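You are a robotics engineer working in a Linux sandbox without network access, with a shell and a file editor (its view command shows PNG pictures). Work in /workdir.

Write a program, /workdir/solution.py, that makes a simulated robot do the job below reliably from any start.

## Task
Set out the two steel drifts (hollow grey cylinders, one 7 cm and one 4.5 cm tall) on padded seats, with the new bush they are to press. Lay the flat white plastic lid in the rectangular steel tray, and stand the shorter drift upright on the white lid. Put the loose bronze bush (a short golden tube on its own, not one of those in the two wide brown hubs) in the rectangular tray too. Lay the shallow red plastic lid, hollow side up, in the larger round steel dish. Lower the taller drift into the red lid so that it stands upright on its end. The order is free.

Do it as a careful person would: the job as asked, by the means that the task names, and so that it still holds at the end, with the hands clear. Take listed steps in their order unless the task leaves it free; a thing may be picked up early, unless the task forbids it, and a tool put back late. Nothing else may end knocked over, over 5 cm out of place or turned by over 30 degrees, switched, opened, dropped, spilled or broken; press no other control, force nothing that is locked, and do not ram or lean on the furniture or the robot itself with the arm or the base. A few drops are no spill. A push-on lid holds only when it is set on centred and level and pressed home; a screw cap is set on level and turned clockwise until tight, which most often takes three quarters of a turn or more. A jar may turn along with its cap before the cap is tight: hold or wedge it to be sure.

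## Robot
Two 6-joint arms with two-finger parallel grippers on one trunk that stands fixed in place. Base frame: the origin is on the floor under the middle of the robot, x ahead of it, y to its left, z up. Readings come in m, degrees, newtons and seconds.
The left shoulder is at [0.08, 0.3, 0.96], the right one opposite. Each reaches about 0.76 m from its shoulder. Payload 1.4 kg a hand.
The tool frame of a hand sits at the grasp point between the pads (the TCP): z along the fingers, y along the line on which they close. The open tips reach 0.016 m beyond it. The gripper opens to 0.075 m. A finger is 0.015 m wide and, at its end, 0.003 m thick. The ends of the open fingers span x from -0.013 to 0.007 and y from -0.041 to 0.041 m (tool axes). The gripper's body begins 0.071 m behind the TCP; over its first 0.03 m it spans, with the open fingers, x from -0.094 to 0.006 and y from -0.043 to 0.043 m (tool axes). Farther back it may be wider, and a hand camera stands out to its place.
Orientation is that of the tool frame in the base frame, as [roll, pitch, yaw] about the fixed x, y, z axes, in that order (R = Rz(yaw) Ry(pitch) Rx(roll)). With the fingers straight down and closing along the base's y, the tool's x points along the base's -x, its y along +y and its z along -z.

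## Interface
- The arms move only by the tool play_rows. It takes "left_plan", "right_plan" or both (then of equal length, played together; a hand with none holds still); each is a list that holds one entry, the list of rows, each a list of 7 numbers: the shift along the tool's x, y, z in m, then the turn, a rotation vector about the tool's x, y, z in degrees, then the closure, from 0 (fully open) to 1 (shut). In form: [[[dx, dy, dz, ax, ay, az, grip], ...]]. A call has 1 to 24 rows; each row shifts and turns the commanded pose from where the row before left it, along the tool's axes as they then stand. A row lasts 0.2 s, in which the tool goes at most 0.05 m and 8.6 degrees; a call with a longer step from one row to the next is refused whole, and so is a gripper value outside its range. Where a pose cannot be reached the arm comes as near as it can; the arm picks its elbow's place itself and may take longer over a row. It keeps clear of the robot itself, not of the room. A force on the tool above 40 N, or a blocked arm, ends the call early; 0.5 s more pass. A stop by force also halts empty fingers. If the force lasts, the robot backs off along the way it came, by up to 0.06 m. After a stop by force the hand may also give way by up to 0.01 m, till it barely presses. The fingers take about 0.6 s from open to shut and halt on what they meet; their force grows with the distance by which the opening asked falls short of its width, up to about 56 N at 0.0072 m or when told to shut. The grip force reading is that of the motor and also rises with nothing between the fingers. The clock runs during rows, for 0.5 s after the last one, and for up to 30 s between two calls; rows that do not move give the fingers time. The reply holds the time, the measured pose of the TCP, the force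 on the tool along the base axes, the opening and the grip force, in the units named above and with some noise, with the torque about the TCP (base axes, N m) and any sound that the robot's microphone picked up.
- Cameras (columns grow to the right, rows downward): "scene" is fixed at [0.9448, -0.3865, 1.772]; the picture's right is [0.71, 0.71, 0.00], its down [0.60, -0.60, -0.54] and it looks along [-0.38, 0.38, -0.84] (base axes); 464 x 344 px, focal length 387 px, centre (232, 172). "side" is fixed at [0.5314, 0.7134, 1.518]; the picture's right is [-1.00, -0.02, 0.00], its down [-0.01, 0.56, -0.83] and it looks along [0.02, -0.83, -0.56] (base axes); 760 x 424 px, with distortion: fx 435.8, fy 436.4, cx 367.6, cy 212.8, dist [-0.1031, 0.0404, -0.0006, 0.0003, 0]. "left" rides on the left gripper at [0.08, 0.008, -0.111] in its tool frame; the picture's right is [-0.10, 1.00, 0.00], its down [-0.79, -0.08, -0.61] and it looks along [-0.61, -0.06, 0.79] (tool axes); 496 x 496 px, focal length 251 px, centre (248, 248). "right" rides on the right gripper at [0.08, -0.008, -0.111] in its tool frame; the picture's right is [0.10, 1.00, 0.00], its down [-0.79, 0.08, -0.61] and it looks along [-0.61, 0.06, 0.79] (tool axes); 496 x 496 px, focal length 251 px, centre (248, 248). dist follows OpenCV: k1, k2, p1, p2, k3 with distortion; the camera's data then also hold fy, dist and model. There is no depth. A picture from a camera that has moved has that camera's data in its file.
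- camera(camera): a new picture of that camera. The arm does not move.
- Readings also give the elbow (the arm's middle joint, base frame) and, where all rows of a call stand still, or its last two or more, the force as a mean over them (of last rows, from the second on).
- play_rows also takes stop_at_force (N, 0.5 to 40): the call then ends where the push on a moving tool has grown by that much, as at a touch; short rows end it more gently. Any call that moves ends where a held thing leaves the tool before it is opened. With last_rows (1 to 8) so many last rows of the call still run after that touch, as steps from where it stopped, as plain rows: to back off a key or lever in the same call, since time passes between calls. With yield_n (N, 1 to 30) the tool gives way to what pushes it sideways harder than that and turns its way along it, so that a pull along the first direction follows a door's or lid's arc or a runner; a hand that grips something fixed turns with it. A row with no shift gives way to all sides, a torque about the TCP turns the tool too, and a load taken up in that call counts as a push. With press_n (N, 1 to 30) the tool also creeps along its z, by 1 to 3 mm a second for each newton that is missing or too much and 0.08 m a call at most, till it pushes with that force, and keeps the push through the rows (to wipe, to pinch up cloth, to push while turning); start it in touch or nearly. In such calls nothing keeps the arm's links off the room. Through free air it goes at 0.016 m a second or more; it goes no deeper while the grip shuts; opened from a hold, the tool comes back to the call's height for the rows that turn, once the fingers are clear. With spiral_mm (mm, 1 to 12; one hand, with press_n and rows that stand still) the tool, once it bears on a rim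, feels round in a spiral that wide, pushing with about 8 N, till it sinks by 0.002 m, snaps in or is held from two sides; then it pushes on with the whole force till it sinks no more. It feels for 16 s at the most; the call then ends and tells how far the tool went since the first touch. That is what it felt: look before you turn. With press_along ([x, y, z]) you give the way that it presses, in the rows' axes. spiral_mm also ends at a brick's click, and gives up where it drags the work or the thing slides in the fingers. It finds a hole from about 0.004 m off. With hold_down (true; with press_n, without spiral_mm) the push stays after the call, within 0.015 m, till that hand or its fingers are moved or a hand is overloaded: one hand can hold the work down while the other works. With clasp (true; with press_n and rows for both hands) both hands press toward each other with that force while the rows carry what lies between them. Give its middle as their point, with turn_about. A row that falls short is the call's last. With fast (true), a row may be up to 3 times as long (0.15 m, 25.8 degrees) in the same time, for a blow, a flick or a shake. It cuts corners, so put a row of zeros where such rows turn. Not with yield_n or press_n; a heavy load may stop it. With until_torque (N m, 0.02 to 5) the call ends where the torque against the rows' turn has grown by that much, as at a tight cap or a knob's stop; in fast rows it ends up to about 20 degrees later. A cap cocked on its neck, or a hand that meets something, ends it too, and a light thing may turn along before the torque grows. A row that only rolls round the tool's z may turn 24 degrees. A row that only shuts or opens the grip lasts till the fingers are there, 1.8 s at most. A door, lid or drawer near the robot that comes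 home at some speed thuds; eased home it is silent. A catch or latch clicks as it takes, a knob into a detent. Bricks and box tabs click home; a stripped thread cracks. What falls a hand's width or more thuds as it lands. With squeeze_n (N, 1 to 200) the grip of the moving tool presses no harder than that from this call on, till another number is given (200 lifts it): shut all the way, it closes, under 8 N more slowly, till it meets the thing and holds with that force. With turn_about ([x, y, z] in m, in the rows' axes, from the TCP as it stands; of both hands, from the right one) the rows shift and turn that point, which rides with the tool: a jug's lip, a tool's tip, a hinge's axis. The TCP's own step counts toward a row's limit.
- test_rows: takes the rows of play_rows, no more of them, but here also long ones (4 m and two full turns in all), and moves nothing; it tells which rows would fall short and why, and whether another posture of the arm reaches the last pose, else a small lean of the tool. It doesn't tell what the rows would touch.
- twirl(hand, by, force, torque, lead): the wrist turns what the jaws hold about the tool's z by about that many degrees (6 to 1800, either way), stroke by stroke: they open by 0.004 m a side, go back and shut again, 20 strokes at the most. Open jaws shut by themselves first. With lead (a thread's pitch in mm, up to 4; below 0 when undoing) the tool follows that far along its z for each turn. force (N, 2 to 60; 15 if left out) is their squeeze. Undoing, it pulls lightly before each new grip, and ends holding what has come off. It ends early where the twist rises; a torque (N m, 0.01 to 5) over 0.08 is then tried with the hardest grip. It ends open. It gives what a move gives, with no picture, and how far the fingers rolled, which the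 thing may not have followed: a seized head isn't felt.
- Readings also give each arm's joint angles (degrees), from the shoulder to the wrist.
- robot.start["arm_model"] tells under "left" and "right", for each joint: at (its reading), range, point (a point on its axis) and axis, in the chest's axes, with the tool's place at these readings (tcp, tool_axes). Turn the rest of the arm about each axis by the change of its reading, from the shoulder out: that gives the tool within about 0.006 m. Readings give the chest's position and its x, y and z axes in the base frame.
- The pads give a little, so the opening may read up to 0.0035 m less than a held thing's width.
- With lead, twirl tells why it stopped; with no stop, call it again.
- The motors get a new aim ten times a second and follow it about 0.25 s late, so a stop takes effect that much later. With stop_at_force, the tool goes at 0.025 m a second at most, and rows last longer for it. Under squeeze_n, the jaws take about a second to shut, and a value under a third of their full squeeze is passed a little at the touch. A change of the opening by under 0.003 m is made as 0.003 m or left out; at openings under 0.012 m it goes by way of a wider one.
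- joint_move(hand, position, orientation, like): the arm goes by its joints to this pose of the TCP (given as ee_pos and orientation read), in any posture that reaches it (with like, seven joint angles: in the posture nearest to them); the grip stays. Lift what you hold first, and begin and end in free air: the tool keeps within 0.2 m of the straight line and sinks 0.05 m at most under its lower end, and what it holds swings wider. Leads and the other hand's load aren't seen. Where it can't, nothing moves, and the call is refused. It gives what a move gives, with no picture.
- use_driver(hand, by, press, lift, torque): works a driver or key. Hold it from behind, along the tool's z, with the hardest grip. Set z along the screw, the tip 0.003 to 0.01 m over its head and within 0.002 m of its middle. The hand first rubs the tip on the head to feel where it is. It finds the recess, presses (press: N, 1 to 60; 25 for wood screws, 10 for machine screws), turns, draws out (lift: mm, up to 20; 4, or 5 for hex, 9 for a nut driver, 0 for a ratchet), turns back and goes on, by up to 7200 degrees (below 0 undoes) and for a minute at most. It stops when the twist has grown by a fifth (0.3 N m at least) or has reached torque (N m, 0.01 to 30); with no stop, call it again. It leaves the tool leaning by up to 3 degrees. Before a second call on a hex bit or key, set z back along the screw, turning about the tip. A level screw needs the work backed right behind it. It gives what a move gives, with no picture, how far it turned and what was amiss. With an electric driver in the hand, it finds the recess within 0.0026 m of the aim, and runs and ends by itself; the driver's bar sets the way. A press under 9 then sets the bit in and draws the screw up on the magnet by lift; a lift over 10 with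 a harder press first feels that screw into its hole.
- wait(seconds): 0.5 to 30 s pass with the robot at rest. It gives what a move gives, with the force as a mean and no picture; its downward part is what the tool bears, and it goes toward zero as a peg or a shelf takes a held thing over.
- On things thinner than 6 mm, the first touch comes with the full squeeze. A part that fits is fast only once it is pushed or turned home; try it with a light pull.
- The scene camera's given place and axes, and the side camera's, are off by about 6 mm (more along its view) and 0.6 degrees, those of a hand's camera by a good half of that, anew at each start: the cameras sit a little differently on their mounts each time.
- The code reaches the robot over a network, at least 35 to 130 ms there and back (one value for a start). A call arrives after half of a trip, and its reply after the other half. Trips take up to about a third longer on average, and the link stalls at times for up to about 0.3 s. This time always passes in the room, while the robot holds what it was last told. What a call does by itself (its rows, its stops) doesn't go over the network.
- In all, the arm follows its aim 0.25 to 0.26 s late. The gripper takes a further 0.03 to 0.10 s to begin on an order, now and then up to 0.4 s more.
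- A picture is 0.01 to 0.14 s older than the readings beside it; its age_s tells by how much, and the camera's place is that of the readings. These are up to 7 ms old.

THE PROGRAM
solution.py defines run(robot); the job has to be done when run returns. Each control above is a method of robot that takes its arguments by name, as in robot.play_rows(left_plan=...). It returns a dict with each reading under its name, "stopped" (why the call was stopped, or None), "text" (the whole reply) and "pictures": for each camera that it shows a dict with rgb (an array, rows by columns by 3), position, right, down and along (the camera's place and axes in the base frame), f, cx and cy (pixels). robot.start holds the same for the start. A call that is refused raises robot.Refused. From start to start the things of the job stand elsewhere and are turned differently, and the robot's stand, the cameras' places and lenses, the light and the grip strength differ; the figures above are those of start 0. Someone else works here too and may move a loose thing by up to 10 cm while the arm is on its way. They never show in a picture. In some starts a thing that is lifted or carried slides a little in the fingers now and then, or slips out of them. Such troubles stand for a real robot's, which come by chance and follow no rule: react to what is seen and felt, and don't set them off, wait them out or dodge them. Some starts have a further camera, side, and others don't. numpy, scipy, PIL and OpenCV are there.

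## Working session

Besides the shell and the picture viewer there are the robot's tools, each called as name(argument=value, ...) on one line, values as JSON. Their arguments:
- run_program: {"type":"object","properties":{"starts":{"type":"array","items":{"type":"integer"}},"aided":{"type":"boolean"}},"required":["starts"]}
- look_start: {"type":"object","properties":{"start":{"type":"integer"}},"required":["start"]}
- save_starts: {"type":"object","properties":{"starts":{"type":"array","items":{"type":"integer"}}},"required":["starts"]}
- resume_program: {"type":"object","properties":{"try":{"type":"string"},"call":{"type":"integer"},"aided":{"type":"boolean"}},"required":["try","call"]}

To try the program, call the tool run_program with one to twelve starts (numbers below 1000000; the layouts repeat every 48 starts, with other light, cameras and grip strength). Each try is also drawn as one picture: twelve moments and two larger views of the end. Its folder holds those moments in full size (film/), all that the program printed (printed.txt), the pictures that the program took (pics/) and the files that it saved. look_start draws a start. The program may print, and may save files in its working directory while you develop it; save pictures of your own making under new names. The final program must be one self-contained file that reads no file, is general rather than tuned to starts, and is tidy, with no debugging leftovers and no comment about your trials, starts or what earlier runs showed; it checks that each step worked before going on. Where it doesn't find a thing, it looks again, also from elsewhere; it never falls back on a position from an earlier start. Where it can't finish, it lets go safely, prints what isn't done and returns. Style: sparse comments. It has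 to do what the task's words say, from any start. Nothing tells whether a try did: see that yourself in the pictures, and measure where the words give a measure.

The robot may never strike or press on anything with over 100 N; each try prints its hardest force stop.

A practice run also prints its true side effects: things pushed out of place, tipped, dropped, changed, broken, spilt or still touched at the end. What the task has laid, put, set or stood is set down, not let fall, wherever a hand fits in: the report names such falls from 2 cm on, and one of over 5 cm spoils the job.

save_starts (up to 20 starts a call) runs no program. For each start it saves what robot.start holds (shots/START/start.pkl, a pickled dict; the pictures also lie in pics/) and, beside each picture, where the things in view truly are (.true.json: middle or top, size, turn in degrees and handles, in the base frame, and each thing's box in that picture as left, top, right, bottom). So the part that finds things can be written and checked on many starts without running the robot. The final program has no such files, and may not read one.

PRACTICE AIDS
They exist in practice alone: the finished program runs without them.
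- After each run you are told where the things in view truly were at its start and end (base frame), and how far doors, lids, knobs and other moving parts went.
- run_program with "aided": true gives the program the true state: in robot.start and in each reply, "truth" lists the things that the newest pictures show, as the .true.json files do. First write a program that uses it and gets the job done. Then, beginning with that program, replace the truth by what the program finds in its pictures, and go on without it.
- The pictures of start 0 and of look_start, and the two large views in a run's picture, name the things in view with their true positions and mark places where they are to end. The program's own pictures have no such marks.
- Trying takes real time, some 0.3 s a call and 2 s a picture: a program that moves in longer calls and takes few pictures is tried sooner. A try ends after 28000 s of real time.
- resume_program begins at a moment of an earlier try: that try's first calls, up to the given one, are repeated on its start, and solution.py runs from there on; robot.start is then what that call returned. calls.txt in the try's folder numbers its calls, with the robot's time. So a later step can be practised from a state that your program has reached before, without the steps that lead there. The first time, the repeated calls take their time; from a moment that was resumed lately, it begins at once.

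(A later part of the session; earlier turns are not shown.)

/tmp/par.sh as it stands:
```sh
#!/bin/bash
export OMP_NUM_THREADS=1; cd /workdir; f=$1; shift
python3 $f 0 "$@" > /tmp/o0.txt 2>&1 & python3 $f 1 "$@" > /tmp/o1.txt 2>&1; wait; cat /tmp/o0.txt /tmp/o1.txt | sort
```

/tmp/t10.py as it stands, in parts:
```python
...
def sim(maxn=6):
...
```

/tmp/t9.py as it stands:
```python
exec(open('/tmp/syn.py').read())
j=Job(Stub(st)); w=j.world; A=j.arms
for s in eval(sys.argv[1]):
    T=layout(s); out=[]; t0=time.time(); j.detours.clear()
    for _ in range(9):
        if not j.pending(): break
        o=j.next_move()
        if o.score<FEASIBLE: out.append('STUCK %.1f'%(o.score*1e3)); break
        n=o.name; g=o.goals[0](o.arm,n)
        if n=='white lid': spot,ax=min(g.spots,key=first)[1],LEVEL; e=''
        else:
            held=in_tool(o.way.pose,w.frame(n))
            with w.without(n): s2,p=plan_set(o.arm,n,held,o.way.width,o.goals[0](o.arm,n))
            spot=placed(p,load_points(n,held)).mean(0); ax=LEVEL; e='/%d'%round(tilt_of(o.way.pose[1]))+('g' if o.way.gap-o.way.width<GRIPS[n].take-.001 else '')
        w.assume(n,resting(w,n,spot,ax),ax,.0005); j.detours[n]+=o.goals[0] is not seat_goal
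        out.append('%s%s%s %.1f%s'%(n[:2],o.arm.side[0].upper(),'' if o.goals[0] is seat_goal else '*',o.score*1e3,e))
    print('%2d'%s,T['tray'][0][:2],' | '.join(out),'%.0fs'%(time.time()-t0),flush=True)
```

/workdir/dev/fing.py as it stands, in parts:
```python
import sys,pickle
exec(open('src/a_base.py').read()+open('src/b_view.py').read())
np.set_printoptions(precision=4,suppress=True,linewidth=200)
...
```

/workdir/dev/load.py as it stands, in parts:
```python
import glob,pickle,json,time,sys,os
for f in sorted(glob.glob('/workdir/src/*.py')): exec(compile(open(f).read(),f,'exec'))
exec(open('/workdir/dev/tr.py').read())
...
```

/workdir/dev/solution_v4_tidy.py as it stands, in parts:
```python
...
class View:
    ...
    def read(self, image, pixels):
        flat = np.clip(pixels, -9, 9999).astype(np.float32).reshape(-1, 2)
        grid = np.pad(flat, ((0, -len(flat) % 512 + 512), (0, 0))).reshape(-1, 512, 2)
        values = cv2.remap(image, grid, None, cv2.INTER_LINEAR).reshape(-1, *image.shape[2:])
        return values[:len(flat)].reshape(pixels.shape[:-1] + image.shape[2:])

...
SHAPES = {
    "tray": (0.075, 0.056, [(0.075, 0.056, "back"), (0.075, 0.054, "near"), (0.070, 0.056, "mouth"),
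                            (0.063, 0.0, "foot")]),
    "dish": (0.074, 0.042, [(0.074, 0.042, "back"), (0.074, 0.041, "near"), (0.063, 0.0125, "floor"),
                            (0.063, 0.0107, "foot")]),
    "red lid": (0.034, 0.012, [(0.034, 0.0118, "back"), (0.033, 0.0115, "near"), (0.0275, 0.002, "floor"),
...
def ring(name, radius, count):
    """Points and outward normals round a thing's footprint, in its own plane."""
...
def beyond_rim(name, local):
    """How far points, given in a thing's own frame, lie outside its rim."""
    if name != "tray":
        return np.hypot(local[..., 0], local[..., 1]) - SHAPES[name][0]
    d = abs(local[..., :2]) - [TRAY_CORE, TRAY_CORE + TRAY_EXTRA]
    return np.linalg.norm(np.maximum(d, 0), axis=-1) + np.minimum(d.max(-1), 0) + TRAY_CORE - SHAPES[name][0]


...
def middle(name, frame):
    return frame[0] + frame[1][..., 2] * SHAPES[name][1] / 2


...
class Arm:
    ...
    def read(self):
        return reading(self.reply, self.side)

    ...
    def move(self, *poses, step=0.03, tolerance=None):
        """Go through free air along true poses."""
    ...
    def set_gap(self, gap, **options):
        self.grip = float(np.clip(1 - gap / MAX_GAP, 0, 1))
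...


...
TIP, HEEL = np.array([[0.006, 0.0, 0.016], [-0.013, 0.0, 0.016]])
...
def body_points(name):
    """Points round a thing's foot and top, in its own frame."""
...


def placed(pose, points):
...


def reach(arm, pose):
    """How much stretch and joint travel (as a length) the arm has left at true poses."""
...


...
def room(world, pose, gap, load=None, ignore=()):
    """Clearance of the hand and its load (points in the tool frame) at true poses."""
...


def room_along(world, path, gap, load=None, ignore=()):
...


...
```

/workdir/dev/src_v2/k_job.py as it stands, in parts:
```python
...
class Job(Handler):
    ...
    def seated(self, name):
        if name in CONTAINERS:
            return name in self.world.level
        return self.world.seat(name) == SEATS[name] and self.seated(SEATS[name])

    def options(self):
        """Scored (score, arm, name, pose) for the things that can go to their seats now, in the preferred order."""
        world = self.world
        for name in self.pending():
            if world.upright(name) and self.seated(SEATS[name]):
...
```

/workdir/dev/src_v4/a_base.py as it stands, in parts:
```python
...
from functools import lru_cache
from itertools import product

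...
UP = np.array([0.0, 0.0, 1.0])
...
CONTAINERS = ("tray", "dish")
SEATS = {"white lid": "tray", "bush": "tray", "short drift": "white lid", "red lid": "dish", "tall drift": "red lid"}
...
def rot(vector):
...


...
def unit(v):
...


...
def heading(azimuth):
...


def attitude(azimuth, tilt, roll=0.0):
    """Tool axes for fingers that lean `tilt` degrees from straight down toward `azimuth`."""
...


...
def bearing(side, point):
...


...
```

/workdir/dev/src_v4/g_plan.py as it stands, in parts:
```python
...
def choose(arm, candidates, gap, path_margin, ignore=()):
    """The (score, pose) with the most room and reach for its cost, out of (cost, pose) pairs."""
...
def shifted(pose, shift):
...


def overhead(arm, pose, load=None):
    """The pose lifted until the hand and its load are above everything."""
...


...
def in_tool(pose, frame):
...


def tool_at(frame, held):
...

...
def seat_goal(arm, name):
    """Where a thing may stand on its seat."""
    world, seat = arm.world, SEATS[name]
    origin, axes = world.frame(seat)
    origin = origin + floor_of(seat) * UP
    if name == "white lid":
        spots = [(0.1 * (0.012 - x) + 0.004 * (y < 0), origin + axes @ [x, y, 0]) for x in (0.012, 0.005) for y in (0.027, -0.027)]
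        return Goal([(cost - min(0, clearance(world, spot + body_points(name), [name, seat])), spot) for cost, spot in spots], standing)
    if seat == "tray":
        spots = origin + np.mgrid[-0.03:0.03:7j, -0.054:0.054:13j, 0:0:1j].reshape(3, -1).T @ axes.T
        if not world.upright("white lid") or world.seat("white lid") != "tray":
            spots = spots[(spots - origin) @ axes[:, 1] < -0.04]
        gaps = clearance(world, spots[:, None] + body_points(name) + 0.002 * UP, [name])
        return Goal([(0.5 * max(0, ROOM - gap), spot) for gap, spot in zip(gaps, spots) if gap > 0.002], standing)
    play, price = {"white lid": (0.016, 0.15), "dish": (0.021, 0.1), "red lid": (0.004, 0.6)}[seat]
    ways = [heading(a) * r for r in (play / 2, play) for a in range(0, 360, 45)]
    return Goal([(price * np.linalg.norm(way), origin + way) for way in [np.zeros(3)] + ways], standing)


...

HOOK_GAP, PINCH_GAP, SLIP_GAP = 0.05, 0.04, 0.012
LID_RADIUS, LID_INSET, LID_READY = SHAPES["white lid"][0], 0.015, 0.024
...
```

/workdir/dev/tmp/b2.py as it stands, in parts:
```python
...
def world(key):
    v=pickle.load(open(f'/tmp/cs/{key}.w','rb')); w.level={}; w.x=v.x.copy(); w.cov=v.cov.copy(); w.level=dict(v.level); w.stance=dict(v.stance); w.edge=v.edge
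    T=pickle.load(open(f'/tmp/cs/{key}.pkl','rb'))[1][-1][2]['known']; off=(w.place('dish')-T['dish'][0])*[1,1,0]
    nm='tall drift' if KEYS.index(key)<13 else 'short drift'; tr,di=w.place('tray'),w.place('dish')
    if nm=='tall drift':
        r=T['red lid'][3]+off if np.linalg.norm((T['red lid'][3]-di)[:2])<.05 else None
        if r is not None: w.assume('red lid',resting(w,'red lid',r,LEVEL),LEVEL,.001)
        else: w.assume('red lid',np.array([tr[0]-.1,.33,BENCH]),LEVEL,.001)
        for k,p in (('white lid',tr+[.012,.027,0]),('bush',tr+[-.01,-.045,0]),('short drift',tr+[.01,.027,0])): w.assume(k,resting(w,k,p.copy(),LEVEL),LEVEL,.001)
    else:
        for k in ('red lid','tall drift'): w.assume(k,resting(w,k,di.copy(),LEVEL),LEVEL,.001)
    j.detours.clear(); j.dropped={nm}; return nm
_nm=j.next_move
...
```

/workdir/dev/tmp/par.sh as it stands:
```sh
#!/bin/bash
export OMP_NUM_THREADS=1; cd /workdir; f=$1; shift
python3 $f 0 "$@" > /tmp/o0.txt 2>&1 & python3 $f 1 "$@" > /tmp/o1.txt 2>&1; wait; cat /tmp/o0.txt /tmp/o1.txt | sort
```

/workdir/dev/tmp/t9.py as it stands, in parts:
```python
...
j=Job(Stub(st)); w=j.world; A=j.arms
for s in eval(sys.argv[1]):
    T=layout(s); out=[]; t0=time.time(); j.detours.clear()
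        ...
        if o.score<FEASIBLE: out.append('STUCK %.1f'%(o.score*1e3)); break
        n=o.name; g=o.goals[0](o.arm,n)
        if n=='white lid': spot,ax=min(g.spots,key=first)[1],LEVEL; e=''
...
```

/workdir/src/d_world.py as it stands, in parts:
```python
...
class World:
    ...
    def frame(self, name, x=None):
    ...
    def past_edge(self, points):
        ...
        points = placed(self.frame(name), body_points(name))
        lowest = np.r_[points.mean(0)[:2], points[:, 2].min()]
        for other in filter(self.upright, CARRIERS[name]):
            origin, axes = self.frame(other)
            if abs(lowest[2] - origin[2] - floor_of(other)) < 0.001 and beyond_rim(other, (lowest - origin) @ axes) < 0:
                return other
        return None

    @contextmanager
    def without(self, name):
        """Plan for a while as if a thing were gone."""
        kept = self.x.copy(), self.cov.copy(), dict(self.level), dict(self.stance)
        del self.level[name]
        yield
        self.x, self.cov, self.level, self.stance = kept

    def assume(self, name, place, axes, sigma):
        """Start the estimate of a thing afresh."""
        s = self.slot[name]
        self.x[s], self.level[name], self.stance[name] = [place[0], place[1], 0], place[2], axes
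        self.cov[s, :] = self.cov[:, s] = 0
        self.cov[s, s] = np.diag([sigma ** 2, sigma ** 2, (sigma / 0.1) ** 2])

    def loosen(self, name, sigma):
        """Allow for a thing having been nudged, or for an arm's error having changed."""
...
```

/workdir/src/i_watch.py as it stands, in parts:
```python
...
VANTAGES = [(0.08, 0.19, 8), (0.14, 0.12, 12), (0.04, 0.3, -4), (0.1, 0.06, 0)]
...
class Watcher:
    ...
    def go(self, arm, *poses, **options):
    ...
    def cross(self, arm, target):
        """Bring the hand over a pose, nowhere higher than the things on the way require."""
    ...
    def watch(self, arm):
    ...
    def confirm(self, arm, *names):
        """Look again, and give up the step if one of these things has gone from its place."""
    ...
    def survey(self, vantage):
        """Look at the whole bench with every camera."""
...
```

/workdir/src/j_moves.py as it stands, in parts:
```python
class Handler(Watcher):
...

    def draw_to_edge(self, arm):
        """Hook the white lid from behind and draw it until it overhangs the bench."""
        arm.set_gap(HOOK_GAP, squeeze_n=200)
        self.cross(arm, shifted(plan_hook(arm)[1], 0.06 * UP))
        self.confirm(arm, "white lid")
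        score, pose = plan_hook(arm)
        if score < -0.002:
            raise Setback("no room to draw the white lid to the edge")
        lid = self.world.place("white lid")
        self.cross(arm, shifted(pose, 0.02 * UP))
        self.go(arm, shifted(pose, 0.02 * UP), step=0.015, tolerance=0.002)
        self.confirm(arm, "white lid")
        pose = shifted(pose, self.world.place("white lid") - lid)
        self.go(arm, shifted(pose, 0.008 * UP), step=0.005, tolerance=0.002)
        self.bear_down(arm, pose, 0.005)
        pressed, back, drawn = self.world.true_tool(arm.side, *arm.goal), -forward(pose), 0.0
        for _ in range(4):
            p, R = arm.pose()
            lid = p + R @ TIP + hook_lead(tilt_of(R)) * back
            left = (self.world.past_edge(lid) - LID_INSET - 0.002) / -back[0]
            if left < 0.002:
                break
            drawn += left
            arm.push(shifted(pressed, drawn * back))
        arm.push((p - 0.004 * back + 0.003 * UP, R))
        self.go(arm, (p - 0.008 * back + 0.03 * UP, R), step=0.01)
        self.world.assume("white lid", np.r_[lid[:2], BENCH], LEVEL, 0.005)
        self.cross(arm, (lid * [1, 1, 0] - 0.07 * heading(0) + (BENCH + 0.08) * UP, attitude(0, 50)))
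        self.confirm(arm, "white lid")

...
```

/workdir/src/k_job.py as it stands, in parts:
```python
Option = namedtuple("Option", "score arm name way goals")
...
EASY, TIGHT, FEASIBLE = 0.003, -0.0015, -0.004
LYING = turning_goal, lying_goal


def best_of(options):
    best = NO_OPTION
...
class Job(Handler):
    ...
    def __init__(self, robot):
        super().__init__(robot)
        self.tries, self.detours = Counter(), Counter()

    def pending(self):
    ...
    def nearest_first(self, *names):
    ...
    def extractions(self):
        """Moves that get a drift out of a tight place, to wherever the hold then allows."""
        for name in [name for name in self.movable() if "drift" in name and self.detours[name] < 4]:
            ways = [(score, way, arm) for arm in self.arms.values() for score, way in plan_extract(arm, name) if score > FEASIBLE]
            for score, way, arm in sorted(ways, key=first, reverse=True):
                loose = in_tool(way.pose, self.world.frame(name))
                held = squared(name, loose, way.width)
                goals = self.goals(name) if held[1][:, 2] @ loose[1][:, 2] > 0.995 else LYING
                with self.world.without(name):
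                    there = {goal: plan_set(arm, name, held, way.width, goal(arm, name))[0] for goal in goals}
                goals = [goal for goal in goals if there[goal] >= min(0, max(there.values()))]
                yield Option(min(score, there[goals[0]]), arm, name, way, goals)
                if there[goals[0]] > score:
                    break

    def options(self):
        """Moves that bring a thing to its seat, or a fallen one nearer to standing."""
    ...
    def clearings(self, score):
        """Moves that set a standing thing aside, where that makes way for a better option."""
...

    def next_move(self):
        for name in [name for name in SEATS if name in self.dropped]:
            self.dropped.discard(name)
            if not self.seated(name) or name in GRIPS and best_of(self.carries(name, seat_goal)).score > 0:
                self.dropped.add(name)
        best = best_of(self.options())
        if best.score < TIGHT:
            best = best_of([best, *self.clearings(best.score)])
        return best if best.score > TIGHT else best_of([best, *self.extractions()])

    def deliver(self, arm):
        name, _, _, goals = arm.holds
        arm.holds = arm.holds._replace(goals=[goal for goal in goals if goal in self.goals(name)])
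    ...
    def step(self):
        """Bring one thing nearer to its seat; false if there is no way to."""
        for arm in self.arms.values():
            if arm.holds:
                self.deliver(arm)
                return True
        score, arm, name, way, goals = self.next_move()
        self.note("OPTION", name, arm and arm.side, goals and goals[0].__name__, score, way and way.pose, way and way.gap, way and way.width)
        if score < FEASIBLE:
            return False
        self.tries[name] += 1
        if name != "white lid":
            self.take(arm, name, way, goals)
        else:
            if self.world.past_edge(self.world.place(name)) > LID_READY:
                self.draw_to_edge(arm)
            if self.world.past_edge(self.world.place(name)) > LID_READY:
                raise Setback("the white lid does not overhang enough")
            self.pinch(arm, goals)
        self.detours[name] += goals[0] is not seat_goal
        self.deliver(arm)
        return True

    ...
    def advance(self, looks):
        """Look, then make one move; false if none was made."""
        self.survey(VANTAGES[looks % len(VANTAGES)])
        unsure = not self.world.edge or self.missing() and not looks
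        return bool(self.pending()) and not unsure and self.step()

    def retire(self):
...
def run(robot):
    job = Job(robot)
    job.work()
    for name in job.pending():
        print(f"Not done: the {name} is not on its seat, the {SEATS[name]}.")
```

```bash
cd /workdir && python3 - <<'E'
import re,glob
def sub(p,a,b,n=1):
    p='/workdir/src/'+p; s=open(p).read(); assert a in s,(p,a); open(p,'w').write(s.replace(a,b) if n==0 else s.replace(a,b,n))
sub('d_world.py','''    @contextmanager
    def without(self, name):
        """Plan for a while as if a thing were gone."""
        kept = self.x.copy(), self.cov.copy(), dict(self.level), dict(self.stance)
        del self.level[name]
        yield
        self.x, self.cov, self.level, self.stance = kept
''','''    def contents(self, name):
        """A container and all that is in it."""
        origin, axes = self.frame(name)
        return [other for other in self.level if beyond_rim(name, (middle(other, self.frame(other)) - origin) @ axes) < 0]

    def slide(self, name, shift):
        for other in self.contents(name):
            self.x[self.slot[other]][:2] += shift[:2]
            self.loosen(other, 0.005)

    @contextmanager
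    def supposing(self, gone=None):
        """Plan for a while on changes that are then undone."""
        kept = self.x.copy(), self.cov.copy(), dict(self.level), dict(self.stance)
        self.level.pop(gone, None)
        yield
        self.x, self.cov, self.level, self.stance = kept
''')
for f in glob.glob('/workdir/src/*.py')+glob.glob('/tmp/[tbw]*.py'):
    s=open(f).read(); t=s.replace('.without(','.supposing(gone=')
    if t!=s: open(f,'w').write(t)
sub('g_plan.py','0.004 * (y < 0)','0.009 * (y < 0)')
sub('g_plan.py','''HOOK_GAP, PINCH_GAP''','''WALL_GAP, WALL_SLOPE = 0.03, np.radians(10)


def plan_slide(arm, name, shift):
    """The pose that pinches a container's wall so as to slide it."""
    world, (radius, top, _) = arm.world, SHAPES[name]
    (origin, axes), inside = world.frame(name), world.contents(name)
    trail = origin + np.linspace(0.25, 1, 4)[:, None, None] * shift
    apart = [beyond_rim(name, (placed(world.frame(other), body_points(other)) - trail) @ axes).min()
             for other in world.level if other not in inside]
    free = min(apart + [world.past_edge(origin + shift) - radius])
    points, normals = ring(name, radius - 0.005, 72)
    candidates = []
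    for (point, normal), sense, tilt in product(zip(points, normals @ axes.T), (1, -1), (30, 40, 50, 60)):
        along, tip = np.cross(UP, normal), origin + axes @ point + (top - 0.016) * UP
        azimuth = np.degrees(np.arctan2(sense * along[1], sense * along[0]))
        swing, R = azimuth - bearing(arm.side, tip), rot(WALL_SLOPE * along) @ attitude(azimuth, tilt)
        if abs(swing) < 45:
            candidates.append((abs(swing) * 5e-5 + abs(tilt - 40) * 5e-5, (tip - R @ TIP, R)))

    def path_margin(pose):
        path = [pose, shifted(pose, shift), overhead(arm, shifted(pose, shift))]
        return min(free, room_along(world, [overhead(arm, pose), pose], WALL_GAP), room(world, pose, 0.012) + 0.008,
                   room_along(world, path, WALL_GAP, ignore=inside), reach(arm, path[1]))

    return choose(arm, candidates, WALL_GAP, path_margin)


HOOK_GAP, PINCH_GAP''')
sub('j_moves.py','''    def draw_to_edge(self, arm):''','''    def slide(self, arm, name, shift):
        """Pinch a container's wall and slide it over the bench."""
        held = in_tool(plan_slide(arm, name, shift)[1], self.world.frame(name))
        arm.set_gap(WALL_GAP, squeeze_n=200)
        self.cross(arm, shifted(tool_at(self.world.frame(name), held), 0.05 * UP))
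        for height in (0.026, 0.0):
            self.confirm(arm, name)
            pose = tool_at(self.world.frame(name), held)
            self.go(arm, shifted(pose, height * UP), step=0.008, tolerance=0.002)
        try:
            arm.set_gap(0, squeeze_n=25)
            arm.move(shifted(pose, shift), step=0.003)
        finally:
            arm.set_gap(WALL_GAP)
        self.world.slide(name, arm.pose()[0] - pose[0])
        self.go(arm, overhead(arm, arm.pose()), step=0.008)
        self.watch(arm)

    def draw_to_edge(self, arm):''')
sub('k_job.py','''        self.tries, self.detours = Counter(), Counter()
''','''        self.tries, self.detours, self.stations = Counter(), Counter(), {}
''')
sub('k_job.py','''    def next_move(self):''','''    def sliding(self, name, place):
        shift = place - self.world.place(name)
        return best_of(Option(plan_slide(arm, name, shift)[0], arm, name, shift, ()) for arm in self.nearest_first(name))

    def slidings(self, score):
        """Moves that draw a container nearer, where that makes way for a better option."""
        for (length, price), name in product(SLIDES, filter(self.world.upright, CONTAINERS)):
            station = self.stations.get(name, self.world.place(name))
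            for azimuth in (bearing(self.nearest_first(name)[0].side, station), 0) if self.detours[name] < 3 else ():
                option = self.sliding(name, station - length * heading(azimuth))
                if option.score > max(score, 0) and np.linalg.norm(option.way) > 0.015:
                    with self.world.supposing():
                        self.world.slide(name, option.way)
                        after = best_of(chain(self.options(), self.extractions())).score
                    yield option._replace(score=min(option.score, after - price))

    def displaced(self):
        return [name for name, station in self.stations.items()
                if name in self.world.level and np.linalg.norm(self.world.place(name) - station) > 0.04]

    def push_back(self):
        """Return a container that was drawn far to its station; false if there is none or no way to."""
        for name in self.displaced():
            station, place = self.stations[name], self.world.place(name)
            option = best_of(self.sliding(name, station + short * unit(place - station)) for short in (0.01, 0.025))
            if option.score > FEASIBLE and self.tries[name] < 4:
                self.tries[name] += 1
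                self.slide(option.arm, name, option.way)
                return True
        return False

    def next_move(self):''')
sub('k_job.py','''        if best.score < TIGHT:
            best = best_of([best, *self.clearings(best.score)])
        return best if best.score > TIGHT else best_of([best, *self.extractions()])
''','''        if best.score < TIGHT:
            best = best_of([best, *self.clearings(best.score)])
        if best.score < TIGHT:
            best = best_of([best, *self.extractions()])
        return best if best.score > 0 else best_of(chain([best], self.slidings(best.score)))
''')
sub('k_job.py','''        self.tries[name] += 1
        if name != "white lid":
''','''        if name in CONTAINERS:
            self.detours[name] += 1
            self.stations.setdefault(name, self.world.place(name))
            self.slide(arm, name, way)
            return True
        self.tries[name] += 1
        if name != "white lid":
''')
sub('k_job.py','''        return bool(self.pending()) and not unsure and self.step()
''','''        return not unsure and self.step() if self.pending() else self.push_back()
''')
sub('k_job.py','''                self.deliver(arm)
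            self.cross(arm, self.home[arm.side])
''','''                self.deliver(arm)
            self.cross(arm, self.home[arm.side])
        while self.push_back():
            self.survey(VANTAGES[0])
''')
sub('k_job.py','''{SEATS[name]}.")
''','''{SEATS[name]}.")
    for name in job.displaced():
        print(f"Not done: the {name} is not back in its place.")
''')
sub('k_job.py','''LYING = turning_goal, lying_goal
''','''LYING = turning_goal, lying_goal
# How far a container may be drawn, and by how much that must ease the next move.
SLIDES = (0.03, 0.002), (0.07, 0.004)
''')
sub('a_base.py','from itertools import product','from itertools import chain, product')
# offline sims
s=open('/tmp/t9.py').read()
s=s.replace("j.detours.clear()","j.detours.clear(); j.stations={}").replace("        n=o.name; g=","        if o.name in CONTAINERS:\n            j.detours[o.name]+=1; j.stations.setdefault(o.name,w.place(o.name)); w.slide(o.name,o.way); out.append('SLIDE %s%s %s %.1f'%(o.name,o.arm.side[0],o.way[:2],o.score*1e3)); continue\n        n=o.name; g=").replace("for s in eval(sys.argv[1]):","for s in eval(sys.argv[2])[int(sys.argv[1])::2]:")
open('/tmp/t9.py','w').write(s)
E
cat /tmp/b2.py; timeout 560 /tmp/par.sh /tmp/t9.py "range(48)" > /tmp/t9.out; awk '/SLIDE|STUCK|-0\.|-1\.|\*|rror/' /tmp/t9.out | sed 's/\[[^]]*\]//1' | grep -E "SLIDE|STUCK| -[0-9]\.[0-9]/|\*|rror" | cut -c1-200; wc -l /tmp/t9.out
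```

```text
# planning benchmark on the worlds found by b1
exec(open('/tmp/t10.py').read().split("if __name__")[0])
KEYS='021_23_225 021_25_307 021_27_279 021_29_261 025_35_200 026_0_213 026_12_198 026_14_197 026_2_211 026_36_210 026_6_129 026_8_195 026_9_169 021_23_123 021_27_125 021_29_140 026_12_127 026_14_125 026_20_127 026_36_141 026_8_125'.split()
def world(key):
    v=pickle.load(open(f'/tmp/cs/{key}.w','rb')); w.level={}; w.x=v.x.copy(); w.cov=v.cov.copy(); w.level=dict(v.level); w.stance=dict(v.stance); w.edge=v.edge
    T=pickle.load(open(f'/tmp/cs/{key}.pkl','rb'))[1][-1][2]['known']; off=(w.place('dish')-T['dish'][0])*[1,1,0]
    nm='tall drift' if KEYS.index(key)<13 else 'short drift'; tr,di=w.place('tray'),w.place('dish')
    if nm=='tall drift':
        r=T['red lid'][3]+off if np.linalg.norm((T['red lid'][3]-di)[:2])<.05 else None
        if r is not None: w.assume('red lid',resting(w,'red lid',r,LEVEL),LEVEL,.001)
        else: w.assume('red lid',np.array([tr[0]-.1,.33,BENCH]),LEVEL,.001)
        for k,p in (('white lid',tr+[.012,.027,0]),('bush',tr+[-.01,-.045,0]),('short drift',tr+[.01,.027,0])): w.assume(k,resting(w,k,p.copy(),LEVEL),LEVEL,.001)
    else:
        for k in ('red lid','tall drift'): w.assume(k,resting(w,k,di.copy(),LEVEL),LEVEL,.001)
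    j.detours.clear(); j.dropped={nm}; return nm
_nm=j.next_move
def nm_():
    o=_nm(); j.dropped.discard(o.name); return o
j.next_move=nm_
if sys.argv[0].endswith('b2.py'):
  for key in (sys.argv[2:] or KEYS)[int(sys.argv[1])::2]:
    t0=time.time(); nm=world(key); f=w.frame(nm); c=middle(nm,f); a=f[1][:,2]; s='%s %s az%d t%d'%(nm[:2],np.round(c-w.place(('tray','dish')[nm[0]=='t']),3)[:2],np.degrees(np.arctan2(a[1],a[0])),np.degrees(np.arccos(a[2].clip(-1,1)))); x=w.place('tray')[0]
    out,ok=sim(); print(key,'OK ' if ok else 'BAD','%.2f'%x,s,' | '.join(out),'%.0fs'%(time.time()-t0),flush=True)
 9  whR 8.4 | reL 9.5/49 | taL 11.5/58 | shR 1.6/64 | SLIDE trayr [-0.029 -0.009] 3.8 | buR 5.8/55 20s
24  whR 8.4 | reL 5.3/49 | taL 11.4/61 | shR 1.6/64 | SLIDE trayr [-0.029 -0.009] 3.8 | buR 5.8/55 20s
30  whR 8.4 | reL 5.2/49 | taL 11.1/58 | shR 1.6/64 | SLIDE trayr [-0.029 -0.009] 3.8 | buR 5.8/55 20s
45  whR 8.4 | reL 8.9/49 | taL 11.4/61 | shR 1.6/64 | SLIDE trayr [-0.029 -0.009] 3.8 | buR 5.8/55 21s
48 /tmp/t9.out
```

```bash
cd /workdir && sed -n '/def sim/,/return/p' /tmp/t10.py; dev/mk.sh dev/e10.py
```

```text
def sim(maxn=6):
    out=[]
    for _ in range(maxn):
        if not j.pending(): return out,True
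```

run_program(starts=[216,222,249,285], aided=true)

```text
start 216: the program crashed; ended at 262 s after 171 calls; force stops 0; side effects: none; picture: runs/031_start216/film.png
truly, at the start (base frame, m): tub lid middle [0.584, -0.235, 0.902], turned 83.0 degrees; steel parts tray top [0.73, -0.08, 0.902], turned -90.0 degrees; bush drift middle [0.594, 0.065, 0.922], turned 31.0 degrees; spare bronze bush middle [0.59, -0.08, 0.91], turned -90.0 degrees; red lid middle [0.6, 0.281, 0.906], turned -34.0 degrees; dish top [0.73, 0.14, 0.914], turned -90.0 degrees; bush drift middle [0.601, 0.169, 0.935], turned -144.0 degrees; red lid top [0.6, 0.281, 0.904], turned -34.0 degrees; hex key middle [0.704, -0.434, 0.902], turned -175.0 degrees; steel parts dish middle [0.73, 0.14, 0.921], turned -90.0 degrees; steel parts tray middle [0.73, -0.08, 0.928], turned -90.0 degrees; ring pliers middle [0.844, -0.428, 0.906], turned -90.0 degrees
truly, at the end (base frame, m): tub lid middle [0.735, -0.049, 0.906], turned 82.0 degrees; steel parts tray top [0.73, -0.08, 0.902], turned -90.0 degrees; bush drift middle [0.737, -0.054, 0.931], turned 25.0 degrees; spare bronze bush middle [0.59, -0.08, 0.91], turned -90.0 degrees; red lid middle [0.727, 0.146, 0.92], turned -59.0 degrees; dish top [0.73, 0.14, 0.914], turned -90.0 degrees; bush drift middle [0.73, 0.145, 0.953], turned -144.0 degrees; red lid top [0.727, 0.146, 0.918], turned -59.0 degrees; hex key middle [0.704, -0.434, 0.902], turned -175.0 degrees; steel parts dish middle [0.73, 0.14, 0.921], turned -90.0 degrees; steel parts tray middle [0.73, -0.08, 0.928], turned -90.0 degrees
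truly, parts that move: pliers handle turns from 0 (shut) to 24 (open) degrees: -0 at the start, -0 to -0 on the way, -0 at the end; test key slides from 0 (shut) to 2 (open) mm: -0 at the start, -0 to -0 on the way, -0 at the end; tester on key slides from 0 (shut) to 2 (open) mm: -0 at the start, -0 to -0 on the way, -0 at the end
Traceback (most recent call last):
  File "solution.py", line 2092, in run
    try: j.work()
         ~~~~~~^^
  File "solution.py", line 2011, in work
    looks = 0 if self.attempt(lambda: self.advance(looks)) else looks + 1
                 ~~~~~~~~~~~~^^^^^^^^^^^^^^^^^^^^^^^^^^^^^
  File "solution.py", line 1985, in attempt
    return action()
  File "solution.py", line 2011, in <lambda>
    looks = 0 if self.attempt(lambda: self.advance(looks)) else looks + 1
                                      ~~~~~~~~~~~~^^^^^^^
  File "solution.py", line 1996, in advance
    return not unsure and self.step() if self.pending() else self.push_back()
                          ~~~~~~~~~^^
  File "solution.py", line 1943, in step
    self.note("OPTION", name, arm and arm.side, goals and goals[0].__name__, score, way and way.pose, way and way.gap, way and way.width)
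                                                                                    ^^^^^^^^^^^^^^^^
ValueError: The truth value of an array with more than one element is ambiguous. Use a.any() or a.all()

start 222: the program crashed; ended at 258 s after 152 calls; force stops 0; side effects: none; picture: runs/031_start222/film.png
truly, at the start (base frame, m): tub lid middle [0.582, -0.213, 0.902], turned 10.0 degrees; steel parts tray top [0.73, -0.08, 0.902], turned -90.0 degrees; bush drift middle [0.593, 0.134, 0.922], turned 4.0 degrees; spare bronze bush middle [0.59, -0.08, 0.91], turned -90.0 degrees; red lid middle [0.7, 0.339, 0.906], turned -38.0 degrees; dish top [0.713, 0.116, 0.914], turned 100.0 degrees; bush drift middle [0.551, 0.187, 0.935], turned -86.0 degrees; red lid top [0.7, 0.339, 0.904], turned -38.0 degrees; hex key middle [0.704, -0.434, 0.902], turned -175.0 degrees; steel parts dish middle [0.713, 0.116, 0.921], turned 100.0 degrees; steel parts tray middle [0.73, -0.08, 0.928], turned -90.0 degrees; ring pliers middle [0.844, -0.428, 0.906], turned -90.0 degrees
truly, at the end (base frame, m): tub lid middle [0.743, -0.05, 0.906], turned 20.0 degrees; steel parts tray top [0.73, -0.08, 0.902], turned -90.0 degrees; bush drift middle [0.593, 0.134, 0.922], turned 4.0 degrees; spare bronze bush middle [0.59, -0.08, 0.91], turned -90.0 degrees; red lid middle [0.714, 0.111, 0.92], turned -32.0 degrees; dish top [0.713, 0.116, 0.914], turned 100.0 degrees; bush drift middle [0.717, 0.112, 0.953], turned -107.0 degrees; red lid top [0.714, 0.111, 0.918], turned -32.0 degrees; hex key middle [0.704, -0.434, 0.902], turned -175.0 degrees; steel parts dish middle [0.713, 0.116, 0.921], turned 100.0 degrees; steel parts tray middle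 [0.73, -0.08, 0.928], turned -90.0 degrees
truly, parts that move: pliers handle turns from 0 (shut) to 24 (open) degrees: -0 at the start, -0 to -0 on the way, -0 at the end; test key slides from 0 (shut) to 2 (open) mm: -0 at the start, -0 to -0 on the way, -0 at the end; tester on key slides from 0 (shut) to 2 (open) mm: -0 at the start, -0 to -0 on the way, -0 at the end; bath heat key slides from 0 (shut) to 2 (open) mm: -0 at the start, -0 to -0 on the way, -0 at the end; bath start key slides from 0 (shut) to 2 (open) mm: -0 at the start, -0 to -0 on the way, -0 at the end
Setback: the white lid is not where it was.
Traceback (most recent call last):
  File "solution.py", line 2092, in run
    try: j.work()
         ~~~~~~^^
  File "solution.py", line 2011, in work
    looks = 0 if self.attempt(lambda: self.advance(looks)) else looks + 1
                 ~~~~~~~~~~~~^^^^^^^^^^^^^^^^^^^^^^^^^^^^^
  File "solution.py", line 1985, in attempt
    return action()
  File "solution.py", line 2011, in <lambda>
    looks = 0 if self.attempt(lambda: self.advance(looks)) else looks + 1
                                      ~~~~~~~~~~~~^^^^^^^
  File "solution.py", line 1996, in advance
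    return not unsure and self.step() if self.pending() else self.push_back()
                          ~~~~~~~~~^^
  File "solution.py", line 1943, in step
    self.note("OPTION", name, arm and arm.side, goals and goals[0].__name__, score, way and way.pose, way and way.gap, way and way.width)
                                                                                    ^^^^^^^^^^^^^^^^
ValueError: The truth value of an array with more than one element is ambiguous. Use a.any() or a.all()

start 249: the program ran to its end; ended at 324 s after 211 calls; force stops 0; side effects: none; picture: runs/031_start249/film.png
truly, at the start (base frame, m): tub lid middle [0.588, -0.239, 0.902], turned 83.0 degrees; steel parts tray top [0.73, -0.08, 0.902], turned -90.0 degrees; bush drift middle [0.576, 0.009, 0.922], turned 65.0 degrees; spare bronze bush middle [0.59, -0.08, 0.91], turned -90.0 degrees; red lid middle [0.71, 0.268, 0.906], turned -92.0 degrees; dish top [0.708, 0.131, 0.914], turned -9.0 degrees; bush drift middle [0.564, 0.245, 0.935], turned -28.0 degrees; red lid top [0.71, 0.268, 0.904], turned -92.0 degrees; hex key middle [0.704, -0.434, 0.902], turned -175.0 degrees; steel parts dish middle [0.708, 0.131, 0.921], turned -9.0 degrees; steel parts tray middle [0.73, -0.08, 0.928], turned -90.0 degrees; ring pliers middle [0.844, -0.428, 0.906], turned -90.0 degrees
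truly, at the end (base frame, m): tub lid middle [0.745, -0.053, 0.906], turned 113.0 degrees; steel parts tray top [0.73, -0.08, 0.902], turned -90.0 degrees; bush drift middle [0.736, -0.062, 0.931], turned 63.0 degrees; spare bronze bush middle [0.715, -0.12, 0.914], turned -105.0 degrees; red lid middle [0.707, 0.13, 0.92], turned -95.0 degrees; dish top [0.708, 0.131, 0.914], turned -9.0 degrees; bush drift middle [0.707, 0.129, 0.953], turned -36.0 degrees; red lid top [0.707, 0.13, 0.918], turned -95.0 degrees; hex key middle [0.704, -0.434, 0.902], turned -175.0 degrees; steel parts dish middle [0.708, 0.131, 0.921], turned -9.0 degrees; steel parts tray middle [0.73, -0.08, 0.928], turned -90.0 degrees
truly, parts that move: pliers handle turns from 0 (shut) to 24 (open) degrees: -0 at the start, -0 to -0 on the way, -0 at the end; test key slides from 0 (shut) to 2 (open) mm: -0 at the start, -0 to -0 on the way, -0 at the end; tester on key slides from 0 (shut) to 2 (open) mm: -0 at the start, -0 to -0 on the way, -0 at the end; bath heat key slides from 0 (shut) to 2 (open) mm: -0 at the start, -0 to -0 on the way, -0 at the end; bath start key slides from 0 (shut) to 2 (open) mm: -0 at the start, -0 to -0 on the way, -0 at the end
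pending []

start 285: the program ran to its end; ended at 328 s after 204 calls; force stops 0; side effects: none; picture: runs/031_start285/film.png
truly, at the start (base frame, m): tub lid middle [0.581, -0.239, 0.902], turned -56.0 degrees; steel parts tray top [0.73, -0.08, 0.902], turned -90.0 degrees; bush drift middle [0.598, 0.004, 0.922], turned -169.0 degrees; spare bronze bush middle [0.59, -0.08, 0.91], turned -90.0 degrees; red lid middle [0.591, 0.245, 0.906], turned -36.0 degrees; dish top [0.73, 0.14, 0.914], turned -90.0 degrees; bush drift middle [0.592, 0.083, 0.935], turned -92.0 degrees; red lid top [0.591, 0.245, 0.904], turned -36.0 degrees; hex key middle [0.704, -0.434, 0.902], turned -175.0 degrees; steel parts dish middle [0.73, 0.14, 0.921], turned -90.0 degrees; steel parts tray middle [0.73, -0.08, 0.928], turned -90.0 degrees; ring pliers middle [0.844, -0.428, 0.906], turned -90.0 degrees
truly, at the end (base frame, m): tub lid middle [0.751, -0.056, 0.906], turned -18.0 degrees; steel parts tray top [0.73, -0.08, 0.902], turned -90.0 degrees; bush drift middle [0.741, -0.057, 0.931], turned -170.0 degrees; spare bronze bush middle [0.713, -0.123, 0.914], turned -113.0 degrees; red lid middle [0.729, 0.141, 0.92], turned -41.0 degrees; dish top [0.73, 0.14, 0.914], turned -90.0 degrees; bush drift middle [0.73, 0.141, 0.953], turned -85.0 degrees; red lid top [0.729, 0.141, 0.918], turned -41.0 degrees; hex key middle [0.704, -0.434, 0.902], turned -175.0 degrees; steel parts dish middle [0.73, 0.14, 0.921], turned -90.0 degrees; steel parts tray middle [0.73, -0.08, 0.928], turned -90.0 degrees
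truly, parts that move: pliers handle turns from 0 (shut) to 24 (open) degrees: -0 at the start, -0 to -0 on the way, -0 at the end; test key slides from 0 (shut) to 2 (open) mm: -0 at the start, -0 to -0 on the way, -0 at the end; tester on key slides from 0 (shut) to 2 (open) mm: -0 at the start, -0 to -0 on the way, -0 at the end
pending []
```

```bash
cd /workdir && sed -i 's/score, way and way.pose, way and way.gap, way and way.width)/score, *(way[:3] if isinstance(way, Way) else [way]))/' src/k_job.py && dev/mk.sh dev/e10.py; sed -n '/def sim/,/^if/p' /tmp/t10.py
```

```text
def sim(maxn=6):
    out=[]
    for _ in range(maxn):
        if not j.pending(): return out,True
        o=j.next_move()
        if o.score<FEASIBLE: out.append('STUCK %.1f'%(o.score*1e3)); return out,False
        n=o.name; g=o.goals[0](o.arm,n)
        if n=='white lid': spot,ax=min(g.spots,key=first)[1],LEVEL; e=''
        else:
            h0=in_tool(o.way.pose,w.frame(n)); held=squared(n,h0,o.way.width); sk=np.degrees(np.arccos(min(1,h0[1][:,2]@held[1][:,2])))
            for G in o.goals:
                with w.supposing(gone=n): s2,p=plan_set(o.arm,n,held,o.way.width,G(o.arm,n))
                if s2>-.006: break
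            o=o._replace(goals=(G,))
            spot=placed(p,load_points(n,held)).mean(0); x,y,z=p[1]@held[1][:,2]; ax=LEVEL if abs(z)>.7 else tipped(np.degrees(np.arctan2(y,x)),90)
            e='/psi%d t%d'%(round(tilt_of(held[1].T)),round(tilt_of(o.way.pose[1])))+(' ends' if o.way.width>2*SHAPES[n][0] else '')+(' sk%d'%sk if sk>1 else '')+(' g' if o.way.gap-o.way.width<.015 else '')
        w.assume(n,resting(w,n,spot,ax),ax,.0005); j.detours[n]+=o.goals[0] is not seat_goal
        out.append('%s%s %s %.1f%s'%(n[:2],o.arm.side[0].upper(),o.goals[0].__name__[:4],o.score*1e3,e))
    return out,False
if __name__=='__main__':
```

run_program(starts=[216,222], aided=true)

```text
start 216: the program ran to its end; ended at 328 s after 214 calls; force stops 0; side effects: none; picture: runs/032_start216/film.png
truly, at the start (base frame, m): tub lid middle [0.584, -0.235, 0.902], turned 83.0 degrees; steel parts tray top [0.73, -0.08, 0.902], turned -90.0 degrees; bush drift middle [0.594, 0.065, 0.922], turned 31.0 degrees; spare bronze bush middle [0.59, -0.08, 0.91], turned -90.0 degrees; red lid middle [0.6, 0.281, 0.906], turned -34.0 degrees; dish top [0.73, 0.14, 0.914], turned -90.0 degrees; bush drift middle [0.601, 0.169, 0.935], turned -144.0 degrees; red lid top [0.6, 0.281, 0.904], turned -34.0 degrees; hex key middle [0.704, -0.434, 0.902], turned -175.0 degrees; steel parts dish middle [0.73, 0.14, 0.921], turned -90.0 degrees; steel parts tray middle [0.73, -0.08, 0.928], turned -90.0 degrees; ring pliers middle [0.844, -0.428, 0.906], turned -90.0 degrees
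truly, at the end (base frame, m): tub lid middle [0.746, -0.052, 0.906], turned 87.0 degrees; steel parts tray top [0.726, -0.08, 0.902], turned -89.0 degrees; bush drift middle [0.736, -0.051, 0.931], turned 15.0 degrees; spare bronze bush middle [0.717, -0.115, 0.914], turned -97.0 degrees; red lid middle [0.724, 0.146, 0.92], turned -61.0 degrees; dish top [0.73, 0.14, 0.914], turned -90.0 degrees; bush drift middle [0.73, 0.148, 0.953], turned -144.0 degrees; red lid top [0.724, 0.146, 0.918], turned -61.0 degrees; hex key middle [0.704, -0.434, 0.902], turned -175.0 degrees; steel parts dish middle [0.73, 0.14, 0.921], turned -90.0 degrees; steel parts tray middle [0.726, -0.08, 0.928], turned -89.0 degrees
truly, parts that move: pliers handle turns from 0 (shut) to 24 (open) degrees: -0 at the start, -0 to -0 on the way, -0 at the end; test key slides from 0 (shut) to 2 (open) mm: -0 at the start, -0 to -0 on the way, -0 at the end; tester on key slides from 0 (shut) to 2 (open) mm: -0 at the start, -0 to -0 on the way, -0 at the end
pending []

start 222: the program ran to its end; ended at 443 s after 279 calls; force stops 0; side effects: none; picture: runs/032_start222/film.png
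truly, at the start (base frame, m): tub lid middle [0.582, -0.213, 0.902], turned 10.0 degrees; steel parts tray top [0.73, -0.08, 0.902], turned -90.0 degrees; bush drift middle [0.593, 0.134, 0.922], turned 4.0 degrees; spare bronze bush middle [0.59, -0.08, 0.91], turned -90.0 degrees; red lid middle [0.7, 0.339, 0.906], turned -38.0 degrees; dish top [0.713, 0.116, 0.914], turned 100.0 degrees; bush drift middle [0.551, 0.187, 0.935], turned -86.0 degrees; red lid top [0.7, 0.339, 0.904], turned -38.0 degrees; hex key middle [0.704, -0.434, 0.902], turned -175.0 degrees; steel parts dish middle [0.713, 0.116, 0.921], turned 100.0 degrees; steel parts tray middle [0.73, -0.08, 0.928], turned -90.0 degrees; ring pliers middle [0.844, -0.428, 0.906], turned -90.0 degrees
truly, at the end (base frame, m): tub lid middle [0.711, -0.062, 0.906], turned 22.0 degrees; steel parts tray top [0.701, -0.09, 0.902], turned -90.0 degrees; bush drift middle [0.704, -0.062, 0.931], turned 1.0 degrees; spare bronze bush middle [0.699, -0.132, 0.914], turned -122.0 degrees; red lid middle [0.698, 0.114, 0.92], turned -32.0 degrees; dish top [0.713, 0.116, 0.914], turned 100.0 degrees; bush drift middle [0.7, 0.113, 0.953], turned -90.0 degrees; red lid top [0.698, 0.114, 0.918], turned -32.0 degrees; hex key middle [0.704, -0.434, 0.902], turned -175.0 degrees; steel parts dish middle [0.713, 0.116, 0.921], turned 100.0 degrees; steel parts tray middle [0.701, -0.09, 0.928], turned -90.0 degrees
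truly, parts that move: pliers handle turns from 0 (shut) to 24 (open) degrees: -0 at the start, -0 to -0 on the way, -0 at the end; test key slides from 0 (shut) to 2 (open) mm: -0 at the start, -0 to -0 on the way, -0 at the end; tester on key slides from 0 (shut) to 2 (open) mm: -0 at the start, -0 to -0 on the way, -0 at the end; bath heat key slides from 0 (shut) to 2 (open) mm: -0 at the start, -0 to -0 on the way, -0 at the end; bath start key slides from 0 (shut) to 2 (open) mm: -0 at the start, -0 to -0 on the way, -0 at the end
Setback: the white lid does not overhang enough.
Setback: the tray is not where it was.
pending []
```

```bash
cd /workdir && grep -E "SETBACK|OPTION" runs/032_start216/out.txt | cut -c1-130; grep -A28 "OPTION tray" runs/032_start222/out.txt | cut -c1-170 | head -50; grep -B12 "overhang" runs/032_start222/out.txt | cut -c1-170
```

```text
#10 OPTION white lid right seat_goal 0.0070 None
#59 OPTION red lid left seat_goal 0.0051 [0.597 0.286 0.918] az-2 t49 0.0750 0.0680
#95 OPTION tall drift left seat_goal 0.0114 [0.598 0.174 0.957] az-13 t61 0.0750 0.0320
#136 OPTION bush right seat_goal 0.0001 [ 0.587 -0.08   0.922] az23 t55 0.0550 0.0280
#173 OPTION short drift right seat_goal 0.0011 [0.592 0.063 0.935] az34 t64 0.0750 0.0360
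#213 OPTION tray right () 0.0032 [-0.0285 -0.0095  0.    ]
   see 217 tr3.8(2,3) wh2.1(1,4) sh6.8(2,2) d [ 5.  1. -9.] 
   see 223 tr3.0(3,3) sh5.5(2,2) d [ 4.  1. -9.] 
   see 233 tr2.6(2,5) wh1.8(2,3) sh6.7(2,1) d [ 5.  2. -9.] 
SURVEY 241 tr21(2,5) di16(3,3) bu32(0,3) wh13(3,3) re23(1,3) ta9(1,2) sh30(2,2) missing []
#241 OPTION bush right seat_goal 0.0055 [ 0.585 -0.08   0.923] az23 t49 0.0550 0.0280
   see 244 tr2.5(2,6) di2.5(2,3) bu11.3(1,4) ta-0.2(1,2) sh5.1(2,2) d [-0. -2. -6.] 
   see 248 tr2.6(2,6) di1.6(2,3) bu8.1(0,3) sh1.5(2,2) d [-1. -1. -7.] 
  grasp #255 r [ 0.5856 -0.0793  0.9229] t49.5 err [ 1. -0. -0.] F [2. 1. 2.] gap 0.0266 22.9 slack 97/92
   see 258 tr2.0(2,6) di2.6(2,3) ta-0.4(1,2) d [-2. -2. -6.] held off [ 0. -2. -2.] tilt 1
#258 plan bush seat_goal 0.0044 [ 0.697 -0.128  0.938] az-10 t55
   see 260 tr2.4(0,6) sh4.7(2,2) d [ 1.  0. -9.] held off [-1. -1.  0.] tilt 7
#260 plan bush seat_goal 0.0064 [ 0.695 -0.128  0.938] az-10 t55
   see 264 tr2.8(1,5) sh3.7(2,2) d [ 1.  0. -9.] held off [-1. -2.  1.] tilt 6
  release #269 r [ 0.6934 -0.1285  0.9324] t54.5 err [-1. -0. -5.] F [-3. -1. -0.] gap 0.0347 0.1 slack 19/12
   see 271 tr3.8(-0,5) sh6.6(2,2) d [ 1. -2. -8.] 
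SURVEY 279 tr21(1,5) di16(2,3) wh13(3,4) re22(1,3) ta9(1,2) sh26(2,1) bu30(0,2) missing []
SURVEY 10 tr22(5,2) di19(4,2) re38(4,2) wh28(6,2) bu37(5,2) sh16(5,2) ta19(5,2) missing []
#10 OPTION white lid right seat_goal 0.0079 None
   see 13 tr2.8(4,2) wh5.8(6,4) d [ 5. -0. -8.] 
   see 17 tr2.4(5,2) wh8.5(5,3) d [ 5. -0. -9.] 
  bear_down #21 r [ 0.6302 -0.2081  0.9197] t43.0 err [2. 1. 7.] F [1. 0. 1.] gap 0.0499 0.0 slack 66/59
   see 26 tr4.0(2,1) di4.2(1,1) wh8.3(0,6) bu6.9(1,2) d [ 2.  3. -9.] 
#26 SETBACK the white lid does not overhang enough
```

```bash
cd /workdir && grep -B6 -A2 "tray is not" runs/032_start222/out.txt | cut -c1-170; python3 - <<'E'
s=open('/tmp/t10.py').read()
s=s.replace("def sim(maxn=6):\n    out=[]","def sim(maxn=8):\n    out=[]; j.stations={}").replace("        if not j.pending(): return out,True","        if not j.pending():\n            for n in j.displaced(): out.append('BACK %.1f'%(1e3*max(j.sliding(n,j.stations[n]+k*unit(w.place(n)-j.stations[n])).score for k in (.01,.025))))\n            return out,True").replace("        n=o.name; g=","        if o.name in CONTAINERS:\n            j.detours[o.name]+=1; j.stations.setdefault(o.name,w.place(o.name)); w.slide(o.name,o.way); out.append('SLIDE %s%s %s %.1f'%(o.name,o.arm.side[0],o.way[:2],o.score*1e3)); continue\n        n=o.name; g=")
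open('/tmp/t10.py','w').write(s)
E
nohup sh -c "/tmp/par.sh /tmp/b3.py > /tmp/b3.out; /tmp/par.sh /tmp/b2.py > /tmp/b2.out" > /dev/null 2>&1 &
sleep 560; cat /tmp/b3.out /tmp/o0.txt /tmp/o1.txt | cut -c1-230
```

```text
   see 161 tr0.3(3,3) di6.7(2,3) sh3.9(1,4) ta4.3(1,3) d [  4.  -4. -10.] 
   see 165 di8.6(2,3) sh4.3(1,3) ta1.5(1,3) d [  4.  -3. -11.] 
  grasp #171 r [0.5882 0.1338 0.9347] t64.1 err [ 0.  0. -1.] F [1. 1. 1.] gap 0.0355 57.7 slack 38/33
   see 176 di10.6(2,3) ta2.2(1,3) d [  2.  -1. -14.] held off [-1. -3.  0.] tilt 0
#176 plan short drift seat_goal 0.0022 [ 0.734 -0.068  0.944] az20 t64
   see 179 tr-1.9(2,3) ta1.9(1,3) d [  2.  -2. -12.] held off [-1. -1.  2.] tilt 2
#179 SETBACK the tray is not where it was
SURVEY 190 tr17(3,2) di16(2,3) bu38(3,3) wh18(-1,6) re23(2,4) ta9(1,3) missing [('short drift', [0.367, -0.299, 1.059], 23)]
#190 plan short drift seat_goal 0.0008 [ 0.728 -0.056  0.944] az28 t64
100:293 OK  0.67 ta [-0.044 -0.011] az-164 t63  taL lyin 0.9/psi29 t44 sk19 | taL turn 4.3/psi70 t20 | taL seat 12.0/psi61 t29 11s
101:245 OK  0.68 sh [-0.042  0.058] az-78 t89  shR turn -3.1/psi90 t45 ends sk27 g | shR seat 10.4/psi61 t31 74s
104:195 OK  0.68 sh [-0.04  -0.021] az-52 t89 ta [-0.037 -0.013] az-165 t66  taL lyin 6.0/psi30 t37 | taL turn 4.3/psi70 t20 | taL seat 12.0/psi61 t29 | SLIDE trayr [-0.064 -0.028] -2.5 | shR turn 1.5/psi90 t28 ends sk32 | shR sea
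105:246 OK  0.72 sh [-0.048  0.054] az0 t0  SLIDE trayr [-0.028 -0.01 ] -3.2 | buR seat -1.2/psi61 t61 | shR seat -1.4/psi50 t50 g 150s
106:339 OK  0.68 sh [-0.04  0.02] az104 t89  shR turn 0.1/psi90 t39 ends sk16 | shR seat 12.0/psi61 t29 9s
103:227 OK  0.59 sh [-0.047  0.035] az0 t0 ta [0.001 0.008] az56 t86  shR seat 3.8/psi29 t29 | taR lyin 6.0/psi146 t60 | taR asid 7.8/psi90 t0 | taL seat 12.0/psi49 t49 27s
100:215 BAD 0.68 sh [-0.049  0.025] az0 t0 ta [-0.042 -0.01 ] az-164 t63  SLIDE dishl [-0.028  0.01 ] 2.5 | SLIDE dishl [-0.038  0.013] 1.9 | SLIDE dishl [ 0.038 -0.013] 2.5 | SLIDE trayr [-0.029 -0.008] 1.6 | SLIDE trayr [-0.041 
101:279 BAD 0.67 sh [-0.046  0.061] az88 t89  STUCK -5.2 83s
104:223 BAD 0.67 sh [ 0.013 -0.074] az39 t89 ta [-0.032 -0.011] az-165 t65  taL lyin 6.0/psi29 t37 | taL turn 4.3/psi70 t20 | taL seat 12.0/psi61 t29 | STUCK -5.1 99s
```

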